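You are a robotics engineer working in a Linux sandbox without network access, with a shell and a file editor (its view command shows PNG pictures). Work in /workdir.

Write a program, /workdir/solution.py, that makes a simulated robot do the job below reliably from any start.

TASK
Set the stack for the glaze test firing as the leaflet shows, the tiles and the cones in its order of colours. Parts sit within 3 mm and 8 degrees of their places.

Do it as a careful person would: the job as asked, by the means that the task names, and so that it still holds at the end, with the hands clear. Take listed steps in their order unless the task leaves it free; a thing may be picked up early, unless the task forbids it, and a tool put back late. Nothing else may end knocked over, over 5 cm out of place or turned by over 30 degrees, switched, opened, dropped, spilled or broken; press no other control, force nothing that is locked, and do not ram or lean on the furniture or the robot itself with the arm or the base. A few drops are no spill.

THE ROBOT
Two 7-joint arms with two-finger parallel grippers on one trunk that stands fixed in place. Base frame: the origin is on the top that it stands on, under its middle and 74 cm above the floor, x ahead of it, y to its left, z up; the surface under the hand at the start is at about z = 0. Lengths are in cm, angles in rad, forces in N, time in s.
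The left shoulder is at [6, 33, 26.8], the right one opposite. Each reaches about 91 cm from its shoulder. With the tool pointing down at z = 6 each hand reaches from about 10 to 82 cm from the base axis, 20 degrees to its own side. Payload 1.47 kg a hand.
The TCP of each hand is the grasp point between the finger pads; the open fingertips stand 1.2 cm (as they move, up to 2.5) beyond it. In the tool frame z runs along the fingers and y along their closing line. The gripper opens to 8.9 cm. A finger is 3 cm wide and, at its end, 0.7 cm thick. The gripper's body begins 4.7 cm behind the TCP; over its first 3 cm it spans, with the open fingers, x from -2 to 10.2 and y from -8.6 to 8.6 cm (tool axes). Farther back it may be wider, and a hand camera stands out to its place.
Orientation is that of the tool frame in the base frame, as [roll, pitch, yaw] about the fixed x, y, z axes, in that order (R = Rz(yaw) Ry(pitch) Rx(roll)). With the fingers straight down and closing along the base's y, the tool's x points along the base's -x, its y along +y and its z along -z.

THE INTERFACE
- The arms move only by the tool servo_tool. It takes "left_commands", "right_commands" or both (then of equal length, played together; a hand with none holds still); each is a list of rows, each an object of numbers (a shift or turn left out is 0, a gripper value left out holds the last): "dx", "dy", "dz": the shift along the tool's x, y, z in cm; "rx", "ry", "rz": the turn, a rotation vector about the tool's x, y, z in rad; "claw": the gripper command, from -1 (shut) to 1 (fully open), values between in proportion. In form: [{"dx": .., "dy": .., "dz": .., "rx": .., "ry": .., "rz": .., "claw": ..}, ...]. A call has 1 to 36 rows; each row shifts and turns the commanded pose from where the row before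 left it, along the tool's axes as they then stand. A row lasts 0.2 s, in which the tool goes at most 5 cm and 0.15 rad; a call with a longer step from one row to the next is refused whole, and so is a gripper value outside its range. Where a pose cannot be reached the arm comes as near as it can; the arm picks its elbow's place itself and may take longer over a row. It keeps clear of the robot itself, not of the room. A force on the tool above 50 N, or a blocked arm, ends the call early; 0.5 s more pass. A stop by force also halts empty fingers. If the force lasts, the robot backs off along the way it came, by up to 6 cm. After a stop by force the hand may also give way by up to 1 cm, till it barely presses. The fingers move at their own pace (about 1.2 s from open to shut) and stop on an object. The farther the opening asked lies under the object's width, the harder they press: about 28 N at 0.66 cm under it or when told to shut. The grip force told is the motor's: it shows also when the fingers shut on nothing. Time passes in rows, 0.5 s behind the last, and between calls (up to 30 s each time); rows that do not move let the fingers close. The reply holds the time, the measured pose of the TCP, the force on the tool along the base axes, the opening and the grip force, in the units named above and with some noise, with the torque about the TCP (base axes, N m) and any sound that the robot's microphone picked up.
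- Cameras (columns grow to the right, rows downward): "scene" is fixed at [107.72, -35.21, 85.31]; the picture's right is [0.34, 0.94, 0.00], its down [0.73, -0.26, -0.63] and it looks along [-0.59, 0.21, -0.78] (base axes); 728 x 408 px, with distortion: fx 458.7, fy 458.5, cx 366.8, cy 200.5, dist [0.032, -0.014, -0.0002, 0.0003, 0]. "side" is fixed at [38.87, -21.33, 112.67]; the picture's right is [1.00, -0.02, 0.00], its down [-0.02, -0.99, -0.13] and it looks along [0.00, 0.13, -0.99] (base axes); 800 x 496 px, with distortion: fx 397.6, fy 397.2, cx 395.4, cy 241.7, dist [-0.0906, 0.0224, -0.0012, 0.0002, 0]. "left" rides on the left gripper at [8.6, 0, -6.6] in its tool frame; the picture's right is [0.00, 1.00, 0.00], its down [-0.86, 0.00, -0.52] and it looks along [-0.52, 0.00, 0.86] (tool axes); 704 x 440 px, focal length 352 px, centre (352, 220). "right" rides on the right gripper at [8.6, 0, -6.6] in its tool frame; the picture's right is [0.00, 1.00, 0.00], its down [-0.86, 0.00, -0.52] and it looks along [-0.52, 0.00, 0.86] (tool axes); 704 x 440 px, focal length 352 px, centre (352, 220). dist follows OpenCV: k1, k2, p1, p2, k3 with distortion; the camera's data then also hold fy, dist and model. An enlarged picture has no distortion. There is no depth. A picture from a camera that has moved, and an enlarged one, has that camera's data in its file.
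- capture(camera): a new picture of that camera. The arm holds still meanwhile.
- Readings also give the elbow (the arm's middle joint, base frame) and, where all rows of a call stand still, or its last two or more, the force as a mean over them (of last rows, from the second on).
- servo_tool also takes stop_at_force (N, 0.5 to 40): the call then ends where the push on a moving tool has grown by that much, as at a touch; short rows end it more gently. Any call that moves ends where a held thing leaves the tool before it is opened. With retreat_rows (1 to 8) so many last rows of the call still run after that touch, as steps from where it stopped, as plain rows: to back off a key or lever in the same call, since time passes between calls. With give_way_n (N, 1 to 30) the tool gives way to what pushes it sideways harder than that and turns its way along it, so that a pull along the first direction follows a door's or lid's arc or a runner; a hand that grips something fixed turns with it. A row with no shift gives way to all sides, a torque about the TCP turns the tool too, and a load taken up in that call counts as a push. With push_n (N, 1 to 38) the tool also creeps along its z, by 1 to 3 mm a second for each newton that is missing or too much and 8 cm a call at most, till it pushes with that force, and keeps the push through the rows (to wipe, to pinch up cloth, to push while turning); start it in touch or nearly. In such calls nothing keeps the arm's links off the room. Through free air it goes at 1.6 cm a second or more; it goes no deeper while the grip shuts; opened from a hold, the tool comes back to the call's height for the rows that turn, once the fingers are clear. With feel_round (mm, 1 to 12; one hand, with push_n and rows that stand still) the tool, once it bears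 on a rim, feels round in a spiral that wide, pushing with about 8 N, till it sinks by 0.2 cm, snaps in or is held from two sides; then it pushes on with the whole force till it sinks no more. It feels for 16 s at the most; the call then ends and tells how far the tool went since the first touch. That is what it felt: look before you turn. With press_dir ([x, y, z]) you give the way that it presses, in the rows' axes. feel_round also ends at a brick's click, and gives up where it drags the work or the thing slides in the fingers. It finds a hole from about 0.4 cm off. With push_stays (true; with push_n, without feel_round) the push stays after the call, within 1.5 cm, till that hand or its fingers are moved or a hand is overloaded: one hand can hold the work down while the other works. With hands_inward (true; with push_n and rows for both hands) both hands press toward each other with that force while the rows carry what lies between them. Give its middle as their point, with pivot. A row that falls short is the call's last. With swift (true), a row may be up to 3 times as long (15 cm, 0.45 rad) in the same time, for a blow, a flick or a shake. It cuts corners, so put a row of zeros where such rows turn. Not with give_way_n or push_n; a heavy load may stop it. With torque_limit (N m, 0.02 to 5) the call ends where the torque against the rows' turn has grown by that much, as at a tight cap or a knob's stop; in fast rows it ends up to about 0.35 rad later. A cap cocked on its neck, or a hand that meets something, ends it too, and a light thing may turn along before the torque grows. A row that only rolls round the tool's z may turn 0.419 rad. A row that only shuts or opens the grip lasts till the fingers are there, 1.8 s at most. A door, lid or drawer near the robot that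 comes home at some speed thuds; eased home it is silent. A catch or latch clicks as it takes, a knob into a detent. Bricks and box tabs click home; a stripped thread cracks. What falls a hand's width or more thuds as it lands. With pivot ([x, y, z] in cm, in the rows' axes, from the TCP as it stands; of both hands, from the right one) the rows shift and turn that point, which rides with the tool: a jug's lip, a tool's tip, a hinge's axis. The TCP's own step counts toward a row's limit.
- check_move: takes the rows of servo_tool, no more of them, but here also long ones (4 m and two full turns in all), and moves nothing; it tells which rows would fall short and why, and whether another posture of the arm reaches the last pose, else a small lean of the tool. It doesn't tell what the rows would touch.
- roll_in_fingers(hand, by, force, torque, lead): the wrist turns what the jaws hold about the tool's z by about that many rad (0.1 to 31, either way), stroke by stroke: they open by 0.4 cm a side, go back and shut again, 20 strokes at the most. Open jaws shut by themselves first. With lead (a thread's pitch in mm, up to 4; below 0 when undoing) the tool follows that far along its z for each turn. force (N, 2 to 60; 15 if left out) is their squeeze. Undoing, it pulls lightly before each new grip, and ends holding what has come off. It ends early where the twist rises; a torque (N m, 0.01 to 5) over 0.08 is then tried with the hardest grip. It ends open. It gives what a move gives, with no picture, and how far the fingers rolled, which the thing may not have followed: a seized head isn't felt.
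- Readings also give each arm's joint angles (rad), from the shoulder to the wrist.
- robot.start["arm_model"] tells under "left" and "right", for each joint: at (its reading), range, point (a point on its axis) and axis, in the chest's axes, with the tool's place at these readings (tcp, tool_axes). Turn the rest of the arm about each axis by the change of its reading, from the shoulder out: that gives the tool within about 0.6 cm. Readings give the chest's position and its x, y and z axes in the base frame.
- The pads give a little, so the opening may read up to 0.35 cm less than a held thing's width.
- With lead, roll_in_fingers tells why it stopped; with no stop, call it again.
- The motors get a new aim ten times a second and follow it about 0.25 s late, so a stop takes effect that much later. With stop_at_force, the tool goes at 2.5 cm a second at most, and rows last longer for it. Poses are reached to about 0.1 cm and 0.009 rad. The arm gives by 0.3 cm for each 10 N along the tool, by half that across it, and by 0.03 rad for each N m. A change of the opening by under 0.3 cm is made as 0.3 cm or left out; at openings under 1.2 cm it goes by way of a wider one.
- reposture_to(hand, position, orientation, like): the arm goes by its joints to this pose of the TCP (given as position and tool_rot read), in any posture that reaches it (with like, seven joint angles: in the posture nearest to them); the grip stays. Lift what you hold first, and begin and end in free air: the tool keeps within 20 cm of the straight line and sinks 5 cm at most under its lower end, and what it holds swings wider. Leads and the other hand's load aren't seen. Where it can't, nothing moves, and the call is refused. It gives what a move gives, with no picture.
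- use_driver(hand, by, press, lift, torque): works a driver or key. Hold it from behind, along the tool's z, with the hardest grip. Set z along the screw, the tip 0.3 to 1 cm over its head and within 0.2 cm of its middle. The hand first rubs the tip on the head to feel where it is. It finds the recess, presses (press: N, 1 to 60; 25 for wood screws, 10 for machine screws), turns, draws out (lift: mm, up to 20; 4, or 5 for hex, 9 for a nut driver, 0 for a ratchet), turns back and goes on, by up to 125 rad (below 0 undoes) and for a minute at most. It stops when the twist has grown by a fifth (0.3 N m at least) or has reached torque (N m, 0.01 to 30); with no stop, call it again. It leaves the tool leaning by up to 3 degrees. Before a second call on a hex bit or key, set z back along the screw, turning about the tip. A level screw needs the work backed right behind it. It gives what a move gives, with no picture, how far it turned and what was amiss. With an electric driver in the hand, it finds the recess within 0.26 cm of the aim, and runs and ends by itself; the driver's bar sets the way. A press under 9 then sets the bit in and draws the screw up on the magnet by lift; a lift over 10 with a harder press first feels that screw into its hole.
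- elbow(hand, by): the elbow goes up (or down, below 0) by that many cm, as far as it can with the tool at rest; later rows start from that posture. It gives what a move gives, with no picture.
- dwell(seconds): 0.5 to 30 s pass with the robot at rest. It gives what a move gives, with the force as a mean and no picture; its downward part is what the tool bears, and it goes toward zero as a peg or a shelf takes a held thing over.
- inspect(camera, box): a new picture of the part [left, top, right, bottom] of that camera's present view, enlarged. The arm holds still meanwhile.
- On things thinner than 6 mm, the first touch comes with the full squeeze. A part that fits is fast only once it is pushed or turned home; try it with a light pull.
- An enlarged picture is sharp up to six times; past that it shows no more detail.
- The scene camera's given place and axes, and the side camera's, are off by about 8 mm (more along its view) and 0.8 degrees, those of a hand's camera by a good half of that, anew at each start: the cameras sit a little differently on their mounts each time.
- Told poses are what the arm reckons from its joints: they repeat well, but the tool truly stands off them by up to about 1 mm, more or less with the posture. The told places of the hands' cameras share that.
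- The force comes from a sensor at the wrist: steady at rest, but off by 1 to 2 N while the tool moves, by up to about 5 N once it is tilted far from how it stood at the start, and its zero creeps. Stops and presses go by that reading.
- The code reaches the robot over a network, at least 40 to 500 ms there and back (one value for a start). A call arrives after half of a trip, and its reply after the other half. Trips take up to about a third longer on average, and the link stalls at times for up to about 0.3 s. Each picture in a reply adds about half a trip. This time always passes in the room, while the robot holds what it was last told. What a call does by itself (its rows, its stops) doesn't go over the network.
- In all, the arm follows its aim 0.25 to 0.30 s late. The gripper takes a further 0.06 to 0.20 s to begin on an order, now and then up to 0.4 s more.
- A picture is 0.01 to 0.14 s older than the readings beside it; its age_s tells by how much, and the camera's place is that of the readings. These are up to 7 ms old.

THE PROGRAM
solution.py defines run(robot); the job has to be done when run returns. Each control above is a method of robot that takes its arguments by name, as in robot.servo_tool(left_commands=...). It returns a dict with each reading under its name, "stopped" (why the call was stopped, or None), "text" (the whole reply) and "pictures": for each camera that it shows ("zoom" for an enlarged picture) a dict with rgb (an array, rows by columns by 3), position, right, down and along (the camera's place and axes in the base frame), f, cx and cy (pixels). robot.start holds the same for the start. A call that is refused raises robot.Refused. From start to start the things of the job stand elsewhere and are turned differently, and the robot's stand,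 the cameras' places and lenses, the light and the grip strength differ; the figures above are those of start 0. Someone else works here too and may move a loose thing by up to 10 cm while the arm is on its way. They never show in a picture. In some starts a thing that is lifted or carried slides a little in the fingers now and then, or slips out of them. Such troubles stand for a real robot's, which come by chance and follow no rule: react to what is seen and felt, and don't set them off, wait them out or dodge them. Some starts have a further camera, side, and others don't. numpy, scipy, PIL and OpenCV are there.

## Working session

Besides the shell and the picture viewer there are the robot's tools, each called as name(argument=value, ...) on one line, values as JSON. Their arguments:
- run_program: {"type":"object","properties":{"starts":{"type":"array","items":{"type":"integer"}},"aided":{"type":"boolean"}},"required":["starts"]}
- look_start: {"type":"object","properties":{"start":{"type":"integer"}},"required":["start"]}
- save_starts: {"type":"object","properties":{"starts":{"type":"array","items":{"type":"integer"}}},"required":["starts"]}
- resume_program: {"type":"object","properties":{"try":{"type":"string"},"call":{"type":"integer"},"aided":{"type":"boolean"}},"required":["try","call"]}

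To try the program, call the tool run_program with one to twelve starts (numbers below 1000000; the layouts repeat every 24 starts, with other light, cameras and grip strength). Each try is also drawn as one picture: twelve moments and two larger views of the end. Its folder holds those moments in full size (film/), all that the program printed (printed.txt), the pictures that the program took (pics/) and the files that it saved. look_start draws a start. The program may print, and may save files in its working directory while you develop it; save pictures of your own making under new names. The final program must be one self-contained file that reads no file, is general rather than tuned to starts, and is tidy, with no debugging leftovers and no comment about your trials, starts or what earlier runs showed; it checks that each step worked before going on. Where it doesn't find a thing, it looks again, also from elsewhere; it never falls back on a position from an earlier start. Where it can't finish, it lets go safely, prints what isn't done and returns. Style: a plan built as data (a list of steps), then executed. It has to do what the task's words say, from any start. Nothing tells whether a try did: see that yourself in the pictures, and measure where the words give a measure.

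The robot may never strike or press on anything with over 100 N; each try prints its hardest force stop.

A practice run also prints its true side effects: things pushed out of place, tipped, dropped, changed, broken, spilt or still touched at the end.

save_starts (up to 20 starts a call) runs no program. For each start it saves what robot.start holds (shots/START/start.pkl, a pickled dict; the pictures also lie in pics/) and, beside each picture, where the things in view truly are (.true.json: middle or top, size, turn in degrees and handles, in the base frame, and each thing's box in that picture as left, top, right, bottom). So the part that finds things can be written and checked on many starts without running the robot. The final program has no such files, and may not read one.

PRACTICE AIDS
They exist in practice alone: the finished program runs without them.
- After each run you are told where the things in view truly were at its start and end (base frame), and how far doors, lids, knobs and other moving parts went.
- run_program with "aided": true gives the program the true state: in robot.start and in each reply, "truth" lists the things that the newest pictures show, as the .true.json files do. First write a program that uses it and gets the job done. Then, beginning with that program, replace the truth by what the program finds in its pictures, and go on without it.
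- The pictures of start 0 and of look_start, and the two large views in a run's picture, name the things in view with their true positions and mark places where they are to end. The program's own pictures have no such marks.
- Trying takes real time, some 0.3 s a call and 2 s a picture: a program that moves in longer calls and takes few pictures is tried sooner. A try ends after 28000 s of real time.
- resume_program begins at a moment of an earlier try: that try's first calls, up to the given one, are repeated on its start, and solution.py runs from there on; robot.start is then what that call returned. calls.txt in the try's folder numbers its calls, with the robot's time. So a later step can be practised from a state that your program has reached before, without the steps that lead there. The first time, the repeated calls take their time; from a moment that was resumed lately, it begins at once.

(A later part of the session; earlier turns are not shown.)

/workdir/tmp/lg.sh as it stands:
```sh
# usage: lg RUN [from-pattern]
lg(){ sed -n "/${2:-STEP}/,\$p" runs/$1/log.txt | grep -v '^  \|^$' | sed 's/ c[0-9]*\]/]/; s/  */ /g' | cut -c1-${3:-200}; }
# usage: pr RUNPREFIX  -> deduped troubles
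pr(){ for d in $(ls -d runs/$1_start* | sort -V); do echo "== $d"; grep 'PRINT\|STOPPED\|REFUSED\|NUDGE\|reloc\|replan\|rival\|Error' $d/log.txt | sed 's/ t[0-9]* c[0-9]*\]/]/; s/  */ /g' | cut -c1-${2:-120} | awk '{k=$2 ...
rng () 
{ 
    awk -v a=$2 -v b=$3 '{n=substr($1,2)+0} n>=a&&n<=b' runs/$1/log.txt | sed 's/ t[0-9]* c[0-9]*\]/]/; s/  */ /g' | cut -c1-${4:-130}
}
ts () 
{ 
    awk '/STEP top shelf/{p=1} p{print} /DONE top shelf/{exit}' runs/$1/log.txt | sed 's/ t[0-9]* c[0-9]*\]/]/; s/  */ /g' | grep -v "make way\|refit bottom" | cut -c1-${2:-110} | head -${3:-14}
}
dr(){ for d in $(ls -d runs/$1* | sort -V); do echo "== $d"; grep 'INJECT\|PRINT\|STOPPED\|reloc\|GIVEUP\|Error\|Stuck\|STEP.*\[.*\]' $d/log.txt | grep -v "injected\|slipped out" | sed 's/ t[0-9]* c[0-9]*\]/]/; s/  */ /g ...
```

run_program(starts=[48,49,50,51,52,53,54,55,57,58,59,60], aided=true)

```text
start 48: the program ran to its end; ended at 1087 s after 531 calls; force stops 0; side effects: none; picture: runs/025_start48/film.png
truly, at the start (base frame, cm): marked bottom shelf middle [35.4, -5.6, 0.8], turned 92.0 degrees; spigot prop middle [5.8, -7.4, 3.0], turned -79.0 degrees; prop extension middle [49.5, 15.2, 1.4], turned 164.0 degrees; spigot prop middle [31.4, -24.9, 3.0], turned -48.0 degrees; prop extension middle [9.3, -14.5, 1.4], turned 173.0 degrees; spigot prop middle [3.7, 7.9, 3.0], turned 34.0 degrees; prop extension middle [19.6, 29.1, 1.4], turned 22.0 degrees; slotted tile setter middle [15.6, 8.1, 1.0], turned 13.0 degrees; blue trial tile middle [18.6, 15.3, 3.6], turned -1.0 degrees; green trial tile middle [24.4, 15.3, 3.6], turned -1.0 degrees; red trial tile middle [12.8, 15.4, 3.6], turned -1.0 degrees; thin top shelf middle [68.7, 9.4, 3.3], turned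 0.0 degrees; cone plaque middle [59.2, -11.4, 0.8], turned 86.0 degrees; yellow witness cone middle [84.6, 0.4, 3.0], turned -110.0 degrees; pink witness cone middle [87.5, -5.1, 3.0], turned -107.0 degrees; grey witness cone middle [68.7, -17.6, 3.0], turned 33.0 degrees
truly, at the end (base frame, cm): marked bottom shelf middle [35.4, -5.6, 0.8], turned 92.0 degrees; spigot prop middle [42.0, -13.7, 4.6], turned -127.0 degrees; prop extension middle [42.0, -13.7, 8.0], turned 151.0 degrees; spigot prop middle [29.3, -5.7, 4.6], turned -1.0 degrees; prop extension middle [29.3, -5.7, 8.0], turned 100.0 degrees; spigot prop middle [41.4, 2.9, 4.6], turned -24.0 degrees; prop extension middle [41.3, 2.8, 8.0], turned -21.0 degrees; slotted tile setter middle [35.7, -5.6, 2.6], turned 92.0 degrees; blue trial tile middle [35.8, -10.5, 5.2], turned 92.0 degrees; green trial tile middle [35.7, -5.6, 5.2], turned 92.0 degrees; red trial tile middle [35.5, -0.7, 5.2], turned 92.0 degrees; thin top shelf middle [35.5, -5.6, 9.9], turned 92.0 degrees; cone plaque middle [39.2, -7.5, 11.1], turned 92.0 degrees; yellow witness cone middle [39.6, -10.9, 13.9], turned -148.0 degrees; pink witness cone middle [39.6, -7.7, 13.9], turned -148.0 degrees; grey witness cone middle [39.0, -4.3, 13.9], turned 91.0 degrees
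sim 1086 real 2141 cpu 214 calls 530

start 49: the program ran to its end; ended at 945 s after 443 calls; force stops 0; side effects: none; picture: runs/025_start49/film.png
truly, at the start (base frame, cm): marked bottom shelf middle [33.0, 1.2, 0.8], turned -97.0 degrees; spigot prop middle [15.3, 20.2, 3.0], turned -176.0 degrees; prop extension middle [8.2, 41.0, 1.4], turned 42.0 degrees; spigot prop middle [54.9, 33.6, 3.0], turned -92.0 degrees; prop extension middle [18.8, 3.7, 1.4], turned 166.0 degrees; spigot prop middle [29.1, 17.9, 3.0], turned 103.0 degrees; prop extension middle [22.7, 19.4, 1.4], turned 139.0 degrees; slotted tile setter middle [35.6, 41.4, 1.0], turned 18.0 degrees; blue trial tile middle [44.4, 24.2, 3.6], turned -88.0 degrees; green trial tile middle [44.6, 18.4, 3.6], turned -88.0 degrees; red trial tile middle [44.2, 30.0, 3.6], turned -88.0 degrees; thin top shelf middle [39.2, -28.0, 3.3], turned -91.0 degrees; cone plaque middle [14.2, -17.1, 0.8], turned -138.0 degrees; yellow witness cone middle [37.6, -45.2, 3.0], turned 66.0 degrees; pink witness cone middle [22.6, -23.7, 3.0], turned -78.0 degrees; grey witness cone middle [17.3, -34.5, 3.0], turned 94.0 degrees
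truly, at the end (base frame, cm): marked bottom shelf middle [33.0, 1.2, 0.8], turned -97.0 degrees; spigot prop middle [28.0, 10.1, 4.6], turned -108.0 degrees; spigot prop middle [25.8, -6.2, 4.6], turned 171.0 degrees; prop extension middle [39.3, 0.3, 8.0], turned 174.0 degrees; spigot prop middle [39.3, 0.3, 4.6], turned 51.0 degrees; prop extension middle [28.1, 10.1, 8.0], turned 160.0 degrees; slotted tile setter middle [32.8, 1.1, 2.6], turned -98.0 degrees; blue trial tile middle [33.5, 6.0, 5.2], turned -97.0 degrees; green trial tile middle [32.8, 1.1, 5.2], turned -97.0 degrees; red trial tile middle [32.1, -3.7, 5.2], turned -97.0 degrees; thin top shelf middle [33.2, 1.1, 9.9], turned -97.0 degrees; cone plaque middle [29.9, 3.5, 11.1], turned -98.0 degrees; yellow witness cone middle [29.8, 6.6, 13.9], turned 142.0 degrees; pink witness cone middle [29.5, 3.7, 13.9], turned 22.0 degrees; grey witness cone middle [29.0, 0.2, 13.9], turned 142.0 degrees; trial cup middle [35.8, -1.3, 13.0], turned 156.0 degrees
sim 945 real 1913 cpu 173 calls 442

start 50: the program ran to its end; ended at 834 s after 434 calls; force stops 0; side effects: none; picture: runs/025_start50/film.png
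truly, at the start (base frame, cm): marked bottom shelf middle [26.9, 2.2, 0.8], turned -6.0 degrees; spigot prop middle [13.6, 22.5, 3.0], turned -160.0 degrees; prop extension middle [43.6, -4.2, 1.4], turned 50.0 degrees; spigot prop middle [53.4, 39.5, 3.0], turned -112.0 degrees; prop extension middle [13.7, 42.6, 1.4], turned -83.0 degrees; spigot prop middle [35.2, 36.0, 3.0], turned 149.0 degrees; prop extension middle [9.1, 12.8, 1.4], turned 74.0 degrees; slotted tile setter middle [35.1, 23.1, 1.0], turned -87.0 degrees; blue trial tile middle [43.5, 21.4, 3.6], turned -88.0 degrees; green trial tile middle [43.7, 15.6, 3.6], turned -88.0 degrees; red trial tile middle [43.3, 27.2, 3.6], turned -88.0 degrees; thin top shelf middle [37.0, -27.3, 3.3], turned -94.0 degrees; cone plaque middle [20.9, -15.0, 0.8], turned -47.0 degrees; yellow witness cone middle [6.6, -21.8, 3.0], turned -157.0 degrees; pink witness cone middle [29.9, -44.4, 3.0], turned -29.0 degrees; grey witness cone middle [17.0, -35.6, 3.0], turned 90.0 degrees
truly, at the end (base frame, cm): marked bottom shelf middle [26.9, 2.2, 0.8], turned -6.0 degrees; spigot prop middle [27.6, 8.3, 4.6], turned -120.0 degrees; prop extension middle [18.2, -3.2, 8.0], turned 28.0 degrees; spigot prop middle [34.5, -4.9, 4.6], turned 167.0 degrees; prop extension middle [34.5, -4.8, 8.0], turned -57.0 degrees; spigot prop middle [18.2, -3.1, 4.6], turned 129.0 degrees; prop extension middle [27.6, 8.3, 8.0], turned 128.0 degrees; slotted tile setter middle [27.0, 2.1, 2.6], turned -6.0 degrees; blue trial tile middle [22.2, 2.6, 5.2], turned -6.0 degrees; green trial tile middle [27.0, 2.1, 5.2], turned 174.0 degrees; red trial tile middle [31.8, 1.6, 5.2], turned 174.0 degrees; thin top shelf middle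 [26.9, 2.2, 9.9], turned -6.0 degrees; cone plaque middle [24.5, -1.1, 11.1], turned -4.0 degrees; yellow witness cone middle [21.1, -1.3, 13.9], turned 117.0 degrees; pink witness cone middle [24.3, -1.6, 13.9], turned 116.0 degrees; grey witness cone middle [27.4, -1.7, 13.9], turned 115.0 degrees
sim 834 real 1717 cpu 172 calls 431

start 51: the program ran to its end; ended at 1028 s after 517 calls; force stops 0; side effects: none; picture: runs/025_start51/film.png
truly, at the start (base frame, cm): marked bottom shelf middle [25.1, -1.3, 0.8], turned 164.0 degrees; spigot prop middle [52.4, 26.0, 3.0], turned -30.0 degrees; prop extension middle [44.3, -3.0, 1.4], turned 97.0 degrees; spigot prop middle [6.1, 7.8, 3.0], turned 16.0 degrees; prop extension middle [30.2, 40.2, 1.4], turned 104.0 degrees; spigot prop middle [39.6, 41.7, 3.0], turned 35.0 degrees; prop extension middle [43.1, 7.0, 1.4], turned 174.0 degrees; slotted tile setter middle [36.0, 24.6, 1.0], turned -94.0 degrees; blue trial tile middle [42.9, 21.3, 3.6], turned -92.0 degrees; green trial tile middle [42.7, 15.5, 3.6], turned -92.0 degrees; red trial tile middle [43.1, 27.1, 3.6], turned -92.0 degrees; thin top shelf middle [39.8, -28.1, 3.3], turned -87.0 degrees; cone plaque middle [16.2, -23.1, 0.8], turned -5.0 degrees; yellow witness cone middle [22.2, -28.1, 3.0], turned 99.0 degrees; pink witness cone middle [16.1, -48.6, 3.0], turned -92.0 degrees; grey witness cone middle [24.1, -16.4, 3.0], turned -31.0 degrees
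truly, at the end (base frame, cm): marked bottom shelf middle [25.1, -1.3, 0.8], turned 164.0 degrees; spigot prop middle [34.8, 2.4, 4.6], turned -91.0 degrees; prop extension middle [23.3, -7.2, 8.0], turned 51.0 degrees; spigot prop middle [23.3, -7.2, 4.6], turned 90.0 degrees; prop extension middle [34.8, 2.3, 8.0], turned 173.0 degrees; slotted tile setter middle [25.2, -1.0, 2.6], turned 163.0 degrees; blue trial tile middle [29.8, -2.5, 5.2], turned 163.0 degrees; green trial tile middle [25.2, -1.1, 5.2], turned 163.0 degrees; red trial tile middle [20.5, 0.4, 5.2], turned 163.0 degrees; thin top shelf middle [25.1, -1.3, 9.9], turned -16.0 degrees; cone plaque middle [28.0, 1.6, 11.1], turned 164.0 degrees; yellow witness cone middle [30.9, 1.2, 13.9], turned 44.0 degrees; pink witness cone middle [28.3, 2.0, 13.9], turned -75.0 degrees; grey witness cone middle [25.2, 2.9, 13.9], turned -76.0 degrees; trial cup middle [22.4, -3.7, 13.0], turned 123.0 degrees
sim 1028 real 2128 cpu 193 calls 514

start 52: the program ran to its end; ended at 970 s after 538 calls; force stops 0; side effects: none; picture: runs/025_start52/film.png
truly, at the start (base frame, cm): marked bottom shelf middle [29.7, -18.4, 0.8], turned -92.0 degrees; spigot prop middle [15.1, -13.9, 3.0], turned 110.0 degrees; prop extension middle [43.1, -29.4, 1.4], turned 49.0 degrees; spigot prop middle [9.6, -6.5, 3.0], turned -91.0 degrees; prop extension middle [43.7, 23.1, 1.4], turned -54.0 degrees; spigot prop middle [58.7, 9.3, 3.0], turned 84.0 degrees; prop extension middle [36.9, 21.1, 1.4], turned 165.0 degrees; slotted tile setter middle [31.2, 5.6, 1.0], turned -129.0 degrees; blue trial tile middle [44.7, 9.4, 3.6], turned -96.0 degrees; green trial tile middle [44.2, 3.7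, 3.6], turned -96.0 degrees; red trial tile middle [45.3, 15.2, 3.6], turned -96.0 degrees; thin top shelf middle [37.4, -46.1, 3.3], turned -102.0 degrees; cone plaque middle [20.3, -38.4, 0.8], turned -53.0 degrees; yellow witness cone middle [35.9, -62.5, 3.0], turned -22.0 degrees; pink witness cone middle [10.3, -18.8, 3.0], turned 50.0 degrees; grey witness cone middle [10.7, -58.2, 3.0], turned 150.0 degrees
truly, at the end (base frame, cm): marked bottom shelf middle [29.7, -18.4, 0.8], turned -92.0 degrees; spigot prop middle [35.9, -18.7, 4.6], turned 138.0 degrees; prop extension middle [35.9, -18.7, 8.0], turned 76.0 degrees; spigot prop middle [23.9, -9.9, 4.6], turned -78.0 degrees; prop extension middle [23.3, -26.4, 8.0], turned 62.0 degrees; spigot prop middle [23.3, -26.4, 4.6], turned -71.0 degrees; prop extension middle [23.9, -9.9, 8.0], turned 118.0 degrees; slotted tile setter middle [29.6, -18.4, 2.6], turned 88.0 degrees; blue trial tile middle [29.7, -13.5, 5.2], turned -92.0 degrees; green trial tile middle [29.6, -18.4, 5.2], turned -93.0 degrees; red trial tile middle [29.4, -23.3, 5.2], turned -92.0 degrees; thin top shelf middle [29.7, -18.4, 9.9], turned -92.0 degrees; cone plaque middle [26.2, -16.4, 11.1], turned -92.0 degrees; yellow witness cone middle [25.9, -13.0, 13.9], turned 27.0 degrees; pink witness cone middle [25.8, -16.2, 13.9], turned 28.0 degrees; grey witness cone middle [26.0, -19.6, 13.9], turned -91.0 degrees
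sim 969 real 1951 cpu 186 calls 538

start 53: the program ran to its end; ended at 1022 s after 556 calls; force stops 0; side effects: none; picture: runs/025_start53/film.png
truly, at the start (base frame, cm): marked bottom shelf middle [31.1, 0.7, 0.8], turned -89.0 degrees; spigot prop middle [11.8, 23.0, 3.0], turned 37.0 degrees; prop extension middle [5.8, -7.7, 1.4], turned -150.0 degrees; spigot prop middle [36.1, 42.8, 3.0], turned -74.0 degrees; prop extension middle [25.6, 30.5, 1.4], turned -38.0 degrees; spigot prop middle [20.9, 40.8, 3.0], turned -154.0 degrees; prop extension middle [61.6, 26.1, 1.4], turned 149.0 degrees; slotted tile setter middle [30.5, 18.7, 1.0], turned 167.0 degrees; blue trial tile middle [43.4, 26.1, 3.6], turned -95.0 degrees; green trial tile middle [42.9, 20.3, 3.6], turned -95.0 degrees; red trial tile middle [44.0, 31.9, 3.6], turned -95.0 degrees; thin top shelf middle [39.1, -29.0, 3.3], turned -88.0 degrees; cone plaque middle [22.2, -20.4, 0.8], turned 101.0 degrees; yellow witness cone middle [15.4, -13.8, 3.0], turned 115.0 degrees; pink witness cone middle [43.6, -15.8, 3.0], turned 150.0 degrees; grey witness cone middle [20.9, -48.6, 3.0], turned 52.0 degrees
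truly, at the end (base frame, cm): marked bottom shelf middle [31.1, 0.7, 0.8], turned -89.0 degrees; prop extension middle [24.9, 9.1, 8.0], turned 151.0 degrees; spigot prop middle [25.0, -7.6, 4.6], turned -98.0 degrees; prop extension middle [37.3, 1.0, 8.0], turned 3.0 degrees; spigot prop middle [24.9, 9.1, 4.6], turned -152.0 degrees; prop extension middle [25.0, -7.6, 8.0], turned 119.0 degrees; slotted tile setter middle [30.9, 0.7, 2.6], turned 91.0 degrees; blue trial tile middle [30.8, 5.6, 5.2], turned -90.0 degrees; green trial tile middle [30.9, 0.7, 5.2], turned -89.0 degrees; red trial tile middle [31.0, -4.2, 5.2], turned -89.0 degrees; thin top shelf middle [31.1, 0.8, 9.9], turned -89.0 degrees; cone plaque middle [27.5, 2.8, 11.1], turned -91.0 degrees; yellow witness cone middle [27.0, 5.7, 13.9], turned 150.0 degrees; pink witness cone middle [27.0, 2.6, 13.9], turned 149.0 degrees; grey witness cone middle [27.0, -0.6, 13.9], turned 150.0 degrees; trial cup middle [44.1, -46.2, 2.7], turned -54.0 degrees
sim 1022 real 2139 cpu 194 calls 551

start 54: the program ran to its end; ended at 1024 s after 480 calls; force stops 0; side effects: none; picture: runs/025_start54/film.png
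truly, at the start (base frame, cm): marked bottom shelf middle [32.1, -0.6, 0.8], turned -89.0 degrees; spigot prop middle [45.2, 7.0, 3.0], turned -172.0 degrees; prop extension middle [33.5, 37.2, 1.4], turned -53.0 degrees; spigot prop middle [55.8, 23.8, 3.0], turned -97.0 degrees; prop extension middle [6.5, 23.4, 1.4], turned 137.0 degrees; spigot prop middle [12.4, 4.3, 3.0], turned 55.0 degrees; prop extension middle [20.2, 32.4, 1.4], turned 177.0 degrees; slotted tile setter middle [27.9, 25.8, 1.0], turned -85.0 degrees; blue trial tile middle [43.9, 24.1, 3.6], turned -89.0 degrees; green trial tile middle [44.0, 18.3, 3.6], turned -89.0 degrees; red trial tile middle [43.8, 29.9, 3.6], turned -89.0 degrees; thin top shelf middle [36.1, -29.6, 3.3], turned -93.0 degrees; cone plaque middle [21.1, -20.6, 0.8], turned -118.0 degrees; yellow witness cone middle [12.1, -3.3, 3.0], turned 176.0 degrees; pink witness cone middle [18.3, 3.3, 3.0], turned 135.0 degrees; grey witness cone middle [33.3, -48.3, 3.0], turned 111.0 degrees
truly, at the end (base frame, cm): marked bottom shelf middle [32.1, -0.6, 0.8], turned -89.0 degrees; spigot prop middle [38.2, -0.6, 4.6], turned -172.0 degrees; prop extension middle [26.1, -9.0, 8.0], turned -7.0 degrees; prop extension middle [25.8, 7.6, 8.0], turned -132.0 degrees; spigot prop middle [25.8, 7.6, 4.6], turned 71.0 degrees; prop extension middle [38.3, -0.6, 8.0], turned -167.0 degrees; slotted tile setter middle [31.9, -0.6, 2.6], turned -89.0 degrees; green trial tile middle [31.9, -0.6, 5.2], turned -89.0 degrees; red trial tile middle [32.0, -5.5, 5.2], turned -89.0 degrees; thin top shelf middle [32.2, -0.7, 9.9], turned -89.0 degrees; cone plaque middle [28.5, 1.2, 11.1], turned -89.0 degrees; yellow witness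 cone middle [28.0, 4.2, 13.9], turned 151.0 degrees; pink witness cone middle [28.4, 1.1, 13.9], turned -89.0 degrees; grey witness cone middle [28.1, -2.3, 13.9], turned 151.0 degrees; trial cup middle [35.1, -2.6, 13.0], turned -25.0 degrees; leaflet middle [60.8, -4.1, 13.3], turned -88.0 degrees
sim 1024 real 2138 cpu 181 calls 480

start 55: the program ran to its end; ended at 975 s after 458 calls; force stops 0; side effects: none; picture: runs/025_start55/film.png
truly, at the start (base frame, cm): marked bottom shelf middle [24.3, 9.4, 0.8], turned 1.0 degrees; spigot prop middle [25.6, 24.6, 3.0], turned 12.0 degrees; prop extension middle [48.8, -3.2, 1.4], turned 90.0 degrees; spigot prop middle [48.8, 49.8, 3.0], turned 111.0 degrees; prop extension middle [24.8, 47.9, 1.4], turned -177.0 degrees; spigot prop middle [25.9, 34.6, 3.0], turned 89.0 degrees; prop extension middle [7.7, 22.4, 1.4], turned -35.0 degrees; slotted tile setter middle [36.5, 36.2, 1.0], turned 86.0 degrees; blue trial tile middle [44.5, 23.3, 3.6], turned -90.0 degrees; green trial tile middle [44.5, 17.5, 3.6], turned -90.0 degrees; red trial tile middle [44.4, 29.1, 3.6], turned -90.0 degrees; thin top shelf middle [38.6, -23.7, 3.3], turned -93.0 degrees; cone plaque middle [30.9, -42.6, 0.8], turned -87.0 degrees; yellow witness cone middle [31.8, -5.3, 3.0], turned 88.0 degrees; pink witness cone middle [27.4, -10.1, 3.0], turned 167.0 degrees; grey witness cone middle [7.4, -5.9, 3.0], turned -79.0 degrees
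truly, at the end (base frame, cm): marked bottom shelf middle [24.3, 9.4, 0.8], turned 1.0 degrees; spigot prop middle [24.2, 15.6, 4.6], turned 13.0 degrees; prop extension middle [16.2, 3.0, 8.0], turned 66.0 degrees; spigot prop middle [32.7, 3.4, 4.6], turned 53.0 degrees; prop extension middle [32.7, 3.4, 8.0], turned -162.0 degrees; prop extension middle [24.2, 15.5, 8.0], turned -19.0 degrees; slotted tile setter middle [24.4, 9.2, 2.6], turned 1.0 degrees; blue trial tile middle [19.5, 9.1, 5.2], turned -179.0 degrees; green trial tile middle [24.4, 9.2, 5.2], turned -179.0 degrees; red trial tile middle [29.3, 9.3, 5.2], turned -179.0 degrees; thin top shelf middle [24.4, 9.4, 9.9], turned -179.0 degrees; cone plaque middle [22.3, 5.8, 11.1], turned 2.0 degrees; yellow witness cone middle [18.9, 5.2, 13.9], turned 122.0 degrees; pink witness cone middle [22.2, 5.4, 13.9], turned 122.0 degrees; grey witness cone middle [25.5, 5.9, 13.9], turned 2.0 degrees; trial cup middle [26.3, 12.4, 13.0], turned -97.0 degrees
sim 974 real 2070 cpu 200 calls 458

start 57: the program ran to its end; ended at 971 s after 441 calls; force stops 0; side effects: none; picture: runs/025_start57/film.png
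truly, at the start (base frame, cm): marked bottom shelf middle [57.7, 3.7, 0.8], turned 0.0 degrees; spigot prop middle [20.3, 5.3, 3.0], turned 29.0 degrees; prop extension middle [36.1, 29.0, 1.4], turned -68.0 degrees; spigot prop middle [34.0, -20.7, 3.0], turned 168.0 degrees; prop extension middle [49.0, -15.0, 1.4], turned -140.0 degrees; spigot prop middle [24.1, -4.6, 3.0], turned -41.0 degrees; prop extension middle [53.4, -24.0, 1.4], turned 101.0 degrees; slotted tile setter middle [35.8, -1.7, 1.0], turned -18.0 degrees; blue trial tile middle [31.1, 15.8, 3.6], turned 3.0 degrees; green trial tile middle [36.9, 16.1, 3.6], turned 3.0 degrees; red trial tile middle [25.3, 15.5, 3.6], turned 3.0 degrees; thin top shelf middle [84.4, 8.2, 3.3], turned -5.0 degrees; cone plaque middle [81.2, -15.3, 0.8], turned 114.0 degrees; yellow witness cone middle [79.4, -6.3, 3.0], turned 28.0 degrees; pink witness cone middle [61.5, -19.0, 3.0], turned 2.0 degrees; grey witness cone middle [74.2, -14.3, 3.0], turned -32.0 degrees
truly, at the end (base frame, cm): marked bottom shelf middle [57.7, 3.7, 0.8], turned 0.0 degrees; spigot prop middle [66.1, -2.5, 4.6], turned -60.0 degrees; prop extension middle [66.2, -2.5, 8.0], turned -135.0 degrees; spigot prop middle [49.4, -2.5, 4.6], turned -162.0 degrees; prop extension middle [57.9, 9.9, 8.0], turned -110.0 degrees; spigot prop middle [57.9, 10.0, 4.6], turned -87.0 degrees; prop extension middle [49.4, -2.6, 8.0], turned 130.0 degrees; slotted tile setter middle [57.7, 3.5, 2.6], turned -1.0 degrees; blue trial tile middle [52.8, 3.6, 5.2], turned -1.0 degrees; green trial tile middle [57.7, 3.6, 5.2], turned -1.0 degrees; red trial tile middle [62.6, 3.5, 5.2], turned 0.0 degrees; thin top shelf middle [57.8, 3.8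, 9.9], turned 0.0 degrees; cone plaque middle [55.8, 0.1, 11.1], turned 0.0 degrees; yellow witness cone middle [52.5, 0.1, 13.9], turned 0.0 degrees; pink witness cone middle [55.7, 0.1, 13.9], turned 0.0 degrees; grey witness cone middle [59.0, 0.1, 13.9], turned 1.0 degrees
sim 970 real 1912 cpu 192 calls 441

start 58: the program ran to its end; ended at 979 s after 505 calls; force stops 0; side effects: none; picture: runs/025_start58/film.png
truly, at the start (base frame, cm): marked bottom shelf middle [45.6, -5.1, 0.8], turned -90.0 degrees; spigot prop middle [41.4, 10.8, 3.0], turned -51.0 degrees; prop extension middle [32.7, 30.5, 1.4], turned 29.0 degrees; spigot prop middle [13.1, 10.1, 3.0], turned 78.0 degrees; prop extension middle [7.8, 3.0, 1.4], turned 68.0 degrees; spigot prop middle [11.0, 22.7, 3.0], turned 69.0 degrees; prop extension middle [50.2, 11.1, 1.4], turned -8.0 degrees; slotted tile setter middle [24.0, -3.0, 1.0], turned -119.0 degrees; blue trial tile middle [26.6, 12.7, 3.6], turned -2.0 degrees; green trial tile middle [32.4, 12.5, 3.6], turned -2.0 degrees; red trial tile middle [20.8, 12.9, 3.6], turned -2.0 degrees; thin top shelf middle [80.9, 7.2, 3.3], turned 14.0 degrees; cone plaque middle [71.5, -11.8, 0.8], turned 86.0 degrees; yellow witness cone middle [52.5, -20.8, 3.0], turned -95.0 degrees; pink witness cone middle [59.6, -20.3, 3.0], turned 179.0 degrees; grey witness cone middle [86.1, -15.6, 3.0], turned 103.0 degrees
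truly, at the end (base frame, cm): marked bottom shelf middle [45.6, -5.1, 0.8], turned -90.0 degrees; spigot prop middle [51.8, -5.1, 4.6], turned -59.0 degrees; prop extension middle [39.4, 3.2, 8.0], turned -60.0 degrees; spigot prop middle [39.4, 3.1, 4.6], turned 18.0 degrees; prop extension middle [39.4, -13.4, 8.0], turned 24.0 degrees; spigot prop middle [39.5, -13.4, 4.6], turned -36.0 degrees; prop extension middle [51.9, -5.1, 8.0], turned -38.0 degrees; slotted tile setter middle [45.5, -5.1, 2.6], turned -90.0 degrees; blue trial tile middle [45.5, -0.2, 5.2], turned -90.0 degrees; green trial tile middle [45.4, -5.1, 5.2], turned -90.0 degrees; red trial tile middle [45.5, -10.1, 5.2], turned -90.0 degrees; thin top shelf middle [45.6, -5.1, 9.9], turned 91.0 degrees; cone plaque middle [42.0, -3.3, 11.1], turned -89.0 degrees; yellow witness cone middle [41.9, -0.1, 13.9], turned -90.0 degrees; pink witness cone middle [41.5, -3.5, 13.9], turned 151.0 degrees; grey witness cone middle [41.6, -6.7, 13.9], turned 152.0 degrees
sim 979 real 1970 cpu 198 calls 505

start 59: the program ran to its end; ended at 852 s after 414 calls; force stops 0; side effects: none; picture: runs/025_start59/film.png
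truly, at the start (base frame, cm): marked bottom shelf middle [35.3, 10.7, 0.8], turned -104.0 degrees; spigot prop middle [51.4, 47.5, 3.0], turned -134.0 degrees; prop extension middle [12.5, 40.0, 1.4], turned -166.0 degrees; spigot prop middle [15.4, 11.2, 3.0], turned 142.0 degrees; prop extension middle [38.8, 51.5, 1.4], turned -75.0 degrees; spigot prop middle [18.1, 47.4, 3.0], turned -159.0 degrees; prop extension middle [19.7, 33.1, 1.4], turned 37.0 degrees; slotted tile setter middle [32.8, 43.8, 1.0], turned 89.0 degrees; blue trial tile middle [43.8, 36.3, 3.6], turned -97.0 degrees; green trial tile middle [43.1, 30.6, 3.6], turned -97.0 degrees; red trial tile middle [44.6, 42.1, 3.6], turned -97.0 degrees; thin top shelf middle [39.5, -17.3, 3.3], turned -91.0 degrees; cone plaque middle [12.7, -0.6, 0.8], turned -103.0 degrees; yellow witness cone middle [18.4, -13.4, 3.0], turned 31.0 degrees; pink witness cone middle [8.1, -19.1, 3.0], turned 45.0 degrees; grey witness cone middle [36.6, -32.3, 3.0], turned -3.0 degrees
truly, at the end (base frame, cm): marked bottom shelf middle [35.4, 10.7, 0.8], turned -104.0 degrees; spigot prop middle [27.3, 4.1, 4.6], turned 151.0 degrees; prop extension middle [31.5, 20.3, 8.0], turned -165.0 degrees; spigot prop middle [41.3, 9.1, 4.6], turned -158.0 degrees; prop extension middle [27.4, 4.1, 8.0], turned -164.0 degrees; spigot prop middle [31.5, 20.3, 4.6], turned -143.0 degrees; prop extension middle [41.3, 9.0, 8.0], turned -82.0 degrees; slotted tile setter middle [35.2, 10.8, 2.6], turned 76.0 degrees; blue trial tile middle [36.4, 15.5, 5.2], turned -104.0 degrees; green trial tile middle [35.2, 10.7, 5.2], turned -104.0 degrees; red trial tile middle [34.0, 6.0, 5.2], turned -104.0 degrees; thin top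 shelf middle [35.4, 10.7, 9.9], turned -104.0 degrees; cone plaque middle [32.4, 13.5, 11.1], turned -104.0 degrees; yellow witness cone middle [32.8, 16.9, 13.9], turned 16.0 degrees; pink witness cone middle [32.4, 13.6, 13.9], turned -104.0 degrees; grey witness cone middle [31.2, 10.7, 13.9], turned 16.0 degrees
sim 852 real 1744 cpu 159 calls 414

start 60: the program ran to its end; ended at 1010 s after 453 calls; force stops 0; side effects: none; picture: runs/025_start60/film.png
truly, at the start (base frame, cm): marked bottom shelf middle [35.2, 0.0, 0.8], turned 89.0 degrees; spigot prop middle [30.7, 38.7, 3.0], turned -128.0 degrees; prop extension middle [14.0, -4.4, 1.4], turned -172.0 degrees; spigot prop middle [19.5, 32.6, 3.0], turned -14.0 degrees; prop extension middle [24.8, 50.4, 1.4], turned 109.0 degrees; spigot prop middle [55.9, 35.0, 3.0], turned 66.0 degrees; prop extension middle [22.4, 9.0, 1.4], turned -84.0 degrees; slotted tile setter middle [19.6, 16.5, 1.0], turned -178.0 degrees; blue trial tile middle [42.9, 23.6, 3.6], turned -83.0 degrees; green trial tile middle [43.6, 17.9, 3.6], turned -83.0 degrees; red trial tile middle [42.2, 29.4, 3.6], turned -83.0 degrees; thin top shelf middle [36.9, -25.3, 3.3], turned -100.0 degrees; cone plaque middle [26.3, -51.6, 0.8], turned -176.0 degrees; yellow witness cone middle [12.0, -40.7, 3.0], turned 111.0 degrees; pink witness cone middle [10.7, -11.6, 3.0], turned -151.0 degrees; grey witness cone middle [21.7, -12.8, 3.0], turned 6.0 degrees
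truly, at the end (base frame, cm): marked bottom shelf middle [35.2, 0.0, 0.8], turned 89.0 degrees; spigot prop middle [41.6, 8.2, 4.6], turned -114.0 degrees; prop extension middle [41.3, -8.4, 8.0], turned 143.0 degrees; spigot prop middle [29.1, 0.2, 4.6], turned 31.0 degrees; spigot prop middle [41.2, -8.4, 4.6], turned -10.0 degrees; prop extension middle [29.1, 0.2, 8.0], turned -84.0 degrees; slotted tile setter middle [35.5, 0.0, 2.6], turned 89.0 degrees; blue trial tile middle [35.3, -4.9, 5.2], turned -91.0 degrees; green trial tile middle [35.5, -0.1, 5.2], turned -91.0 degrees; red trial tile middle [35.6, 4.8, 5.2], turned -91.0 degrees; thin top shelf middle [35.3, 0.1, 9.9], turned -91.0 degrees; cone plaque middle [38.8, -1.9, 11.1], turned 89.0 degrees; yellow witness cone middle [38.7, -5.1, 13.9], turned 89.0 degrees; pink witness cone middle [38.8, -1.8, 13.9], turned 90.0 degrees; grey witness cone middle [39.3, 1.1, 13.9], turned -150.0 degrees; trial cup middle [32.3, 2.1, 13.0], turned 136.0 degrees
sim 1009 real 1933 cpu 166 calls 450
```

```bash
cd /workdir && ls runs | tail -20 && . tmp/lg.sh && pr 025 200 12
```

```text
022_start38
022_start39
022_start41
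023_start25
024_start26
024_start28
024_start33
024_start41
025_start48
025_start49
025_start50
025_start51
025_start52
025_start53
025_start54
025_start55
025_start57
025_start58
025_start59
025_start60
== runs/025_start48
[6] REFUSED reposture_to it found no way there; nothing moved
[167] rival 0.72 107 [-8.17 -5.54] ERR[ 0.22 -0.04 -0.08] 0.0
[167] replan 9.84490446716138 0.0 0.706038715767126
[192] PRINT prop 3: the prop is not where it was.
[201] relocated prop [ 0. -0. 0.] 1.0 ERR[ 0.15 -0.04 -0.08] 0.0
[246] NUDGE prop 1 0.32 right 2
[297] NUDGE prop 3 0.3 right 1
[311] NUDGE prop 3 0.16 right 1
[331] NUDGE prop 3 0.19 right 1
[488] NUDGE plaque 0.18 left 4
[530] PRINT The stack is set as the leaflet shows it.
== runs/025_start49
[249] PRINT Choosing another viewpoint: no clear way for the right arm.
[257] NUDGE prop 1 0.23 right 1
[259] REFUSED reposture_to it found no way there; nothing moved
[273] NUDGE prop 3 0.19 left 1
[442] PRINT The stack is set as the leaflet shows it.
== runs/025_start50
[258] REFUSED reposture_to it found no way there; nothing moved
[431] PRINT The stack is set as the leaflet shows it.
== runs/025_start51
[42] rival 0.87 171 [-2.08 -4.69] ERR[-0.01 0.03 0. ] 0.3
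[42] replan 5.077897077489648 0.01025518121792092 0.6000045220359347
[174] STOPPED servo_tool stopped in row 6 (left hand): the held thing left the tool; the commanded pose is now the measured one
[174] PRINT prop 3: the left hand was stopped: stopped in row 6 (left hand): the held thing left the tool; the commanded pose is now the measured one.
[182] PRINT prop 3: the prop does not go down.
[192] STOPPED reposture_to stopped (left hand): the held thing left the tool; the commanded pose is now the measured one
[192] PRINT prop 3: the left arm was stopped: stopped (left hand): the held thing left the tool; the commanded pose is now the measured one.
[194] PRINT The prop has slipped out of the fingers.
[201] relocated prop [ 2.8 0.8 -5.8] 0.0 ERR[ 0.03 -0.11 0. ] 0.0
[292] NUDGE prop 3 0.31 right 2
[309] NUDGE prop 3 0.21 right 2
[402] REFUSED reposture_to it found no way there; nothing moved
== runs/025_start52
[160] NUDGE prop 2 0.21 left 1
[194] NUDGE prop 3 0.17 right 5
[262] NUDGE prop 3 0.33 right 5
[301] NUDGE prop 1 0.19 left 1
[315] NUDGE prop 1 0.2 left 1
[327] NUDGE prop 3 0.28 right 5
[346] NUDGE prop 3 0.29 right 5
[503] rival 0.57 198 [-0.12 -0.02] 
[516] NUDGE cup 0.18 left 1
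[538] PRINT The stack is set as the leaflet shows it.
== runs/025_start53
[143] NUDGE prop 1 0.21 right 1
[178] NUDGE prop 2 0.18 right 1
[202] REFUSED reposture_to it found no way there; nothing moved
[205] PRINT prop 3: the left arm does not get there.
[486] PRINT cup: the cup does not go down.
[551] PRINT Stopped: the cup could not be set. Not done: cup, check of the upper level.
== runs/025_start54
[297] rival 0.86 143 [-4.68 2.64] ERR[-0.01 -0.1 0. ] -0.4
[297] replan 5.333200884051637 0.005100056775251927 0.5283601030240157
[384] PRINT pink cone: the pink cone does not go down.
[443] NUDGE cup 0.33 left 1
[465] NUDGE plaque 0.19 right 5
[480] PRINT The stack is set as the leaflet shows it.
== runs/025_start55
[200] rival 0.91 94 [-3.11 6.65] ERR[-0.09 -0. 0. ] 0.0
[200] replan 7.441755847203239 0.0 0.7060387157671215
[240] NUDGE prop 3 0.34 right 2
[256] NUDGE prop 3 0.3 right 2
[436] rival 0.69 198 [-0. -0.05] 
[458] PRINT The stack is set as the leaflet shows it.
== runs/025_start57
[441] PRINT The stack is set as the leaflet shows it.
== runs/025_start58
[49] rival 0.78 119 [-7.83 -0.48] ERR[0.74 0.07 0. ] 0.2
[49] replan 7.867786926311531 0.0647632608313215 0.6000045220359347
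[53] rival 0.92 231 [-1.45 -0.12] ERR[-0.01 -0.04 0. ] -0.2
[253] PRINT extension 3: the right hand falls short.
[283] NUDGE prop 2 0.17 right 1
[439] rival 0.39 198 [-0.35 -0.62] 
[439] PRINT cup: the cup is not where it was.
[448] relocated cup [0.1 0.1 0. ] 1.0 
[453] rival 0.35 198 [-0.46 -0.5 ] 
[462] relocated cup [ 0.2 -0. 0. ] 1.0 
[475] STOPPED reposture_to stopped (right hand): the held thing left the tool; the commanded pose is now the measured one
[475] PRINT cup: the right arm was stopped: stopped (right hand): the held thing left the tool; the commanded pose is now the measured one.
== runs/025_start59
[414] PRINT The stack is set as the leaflet shows it.
== runs/025_start60
[250] NUDGE prop 1 0.28 left 2
[265] NUDGE prop 1 0.17 left 2
[308] REFUSED reposture_to it found no way there; nothing moved
[450] PRINT The stack is set as the leaflet shows it.
```

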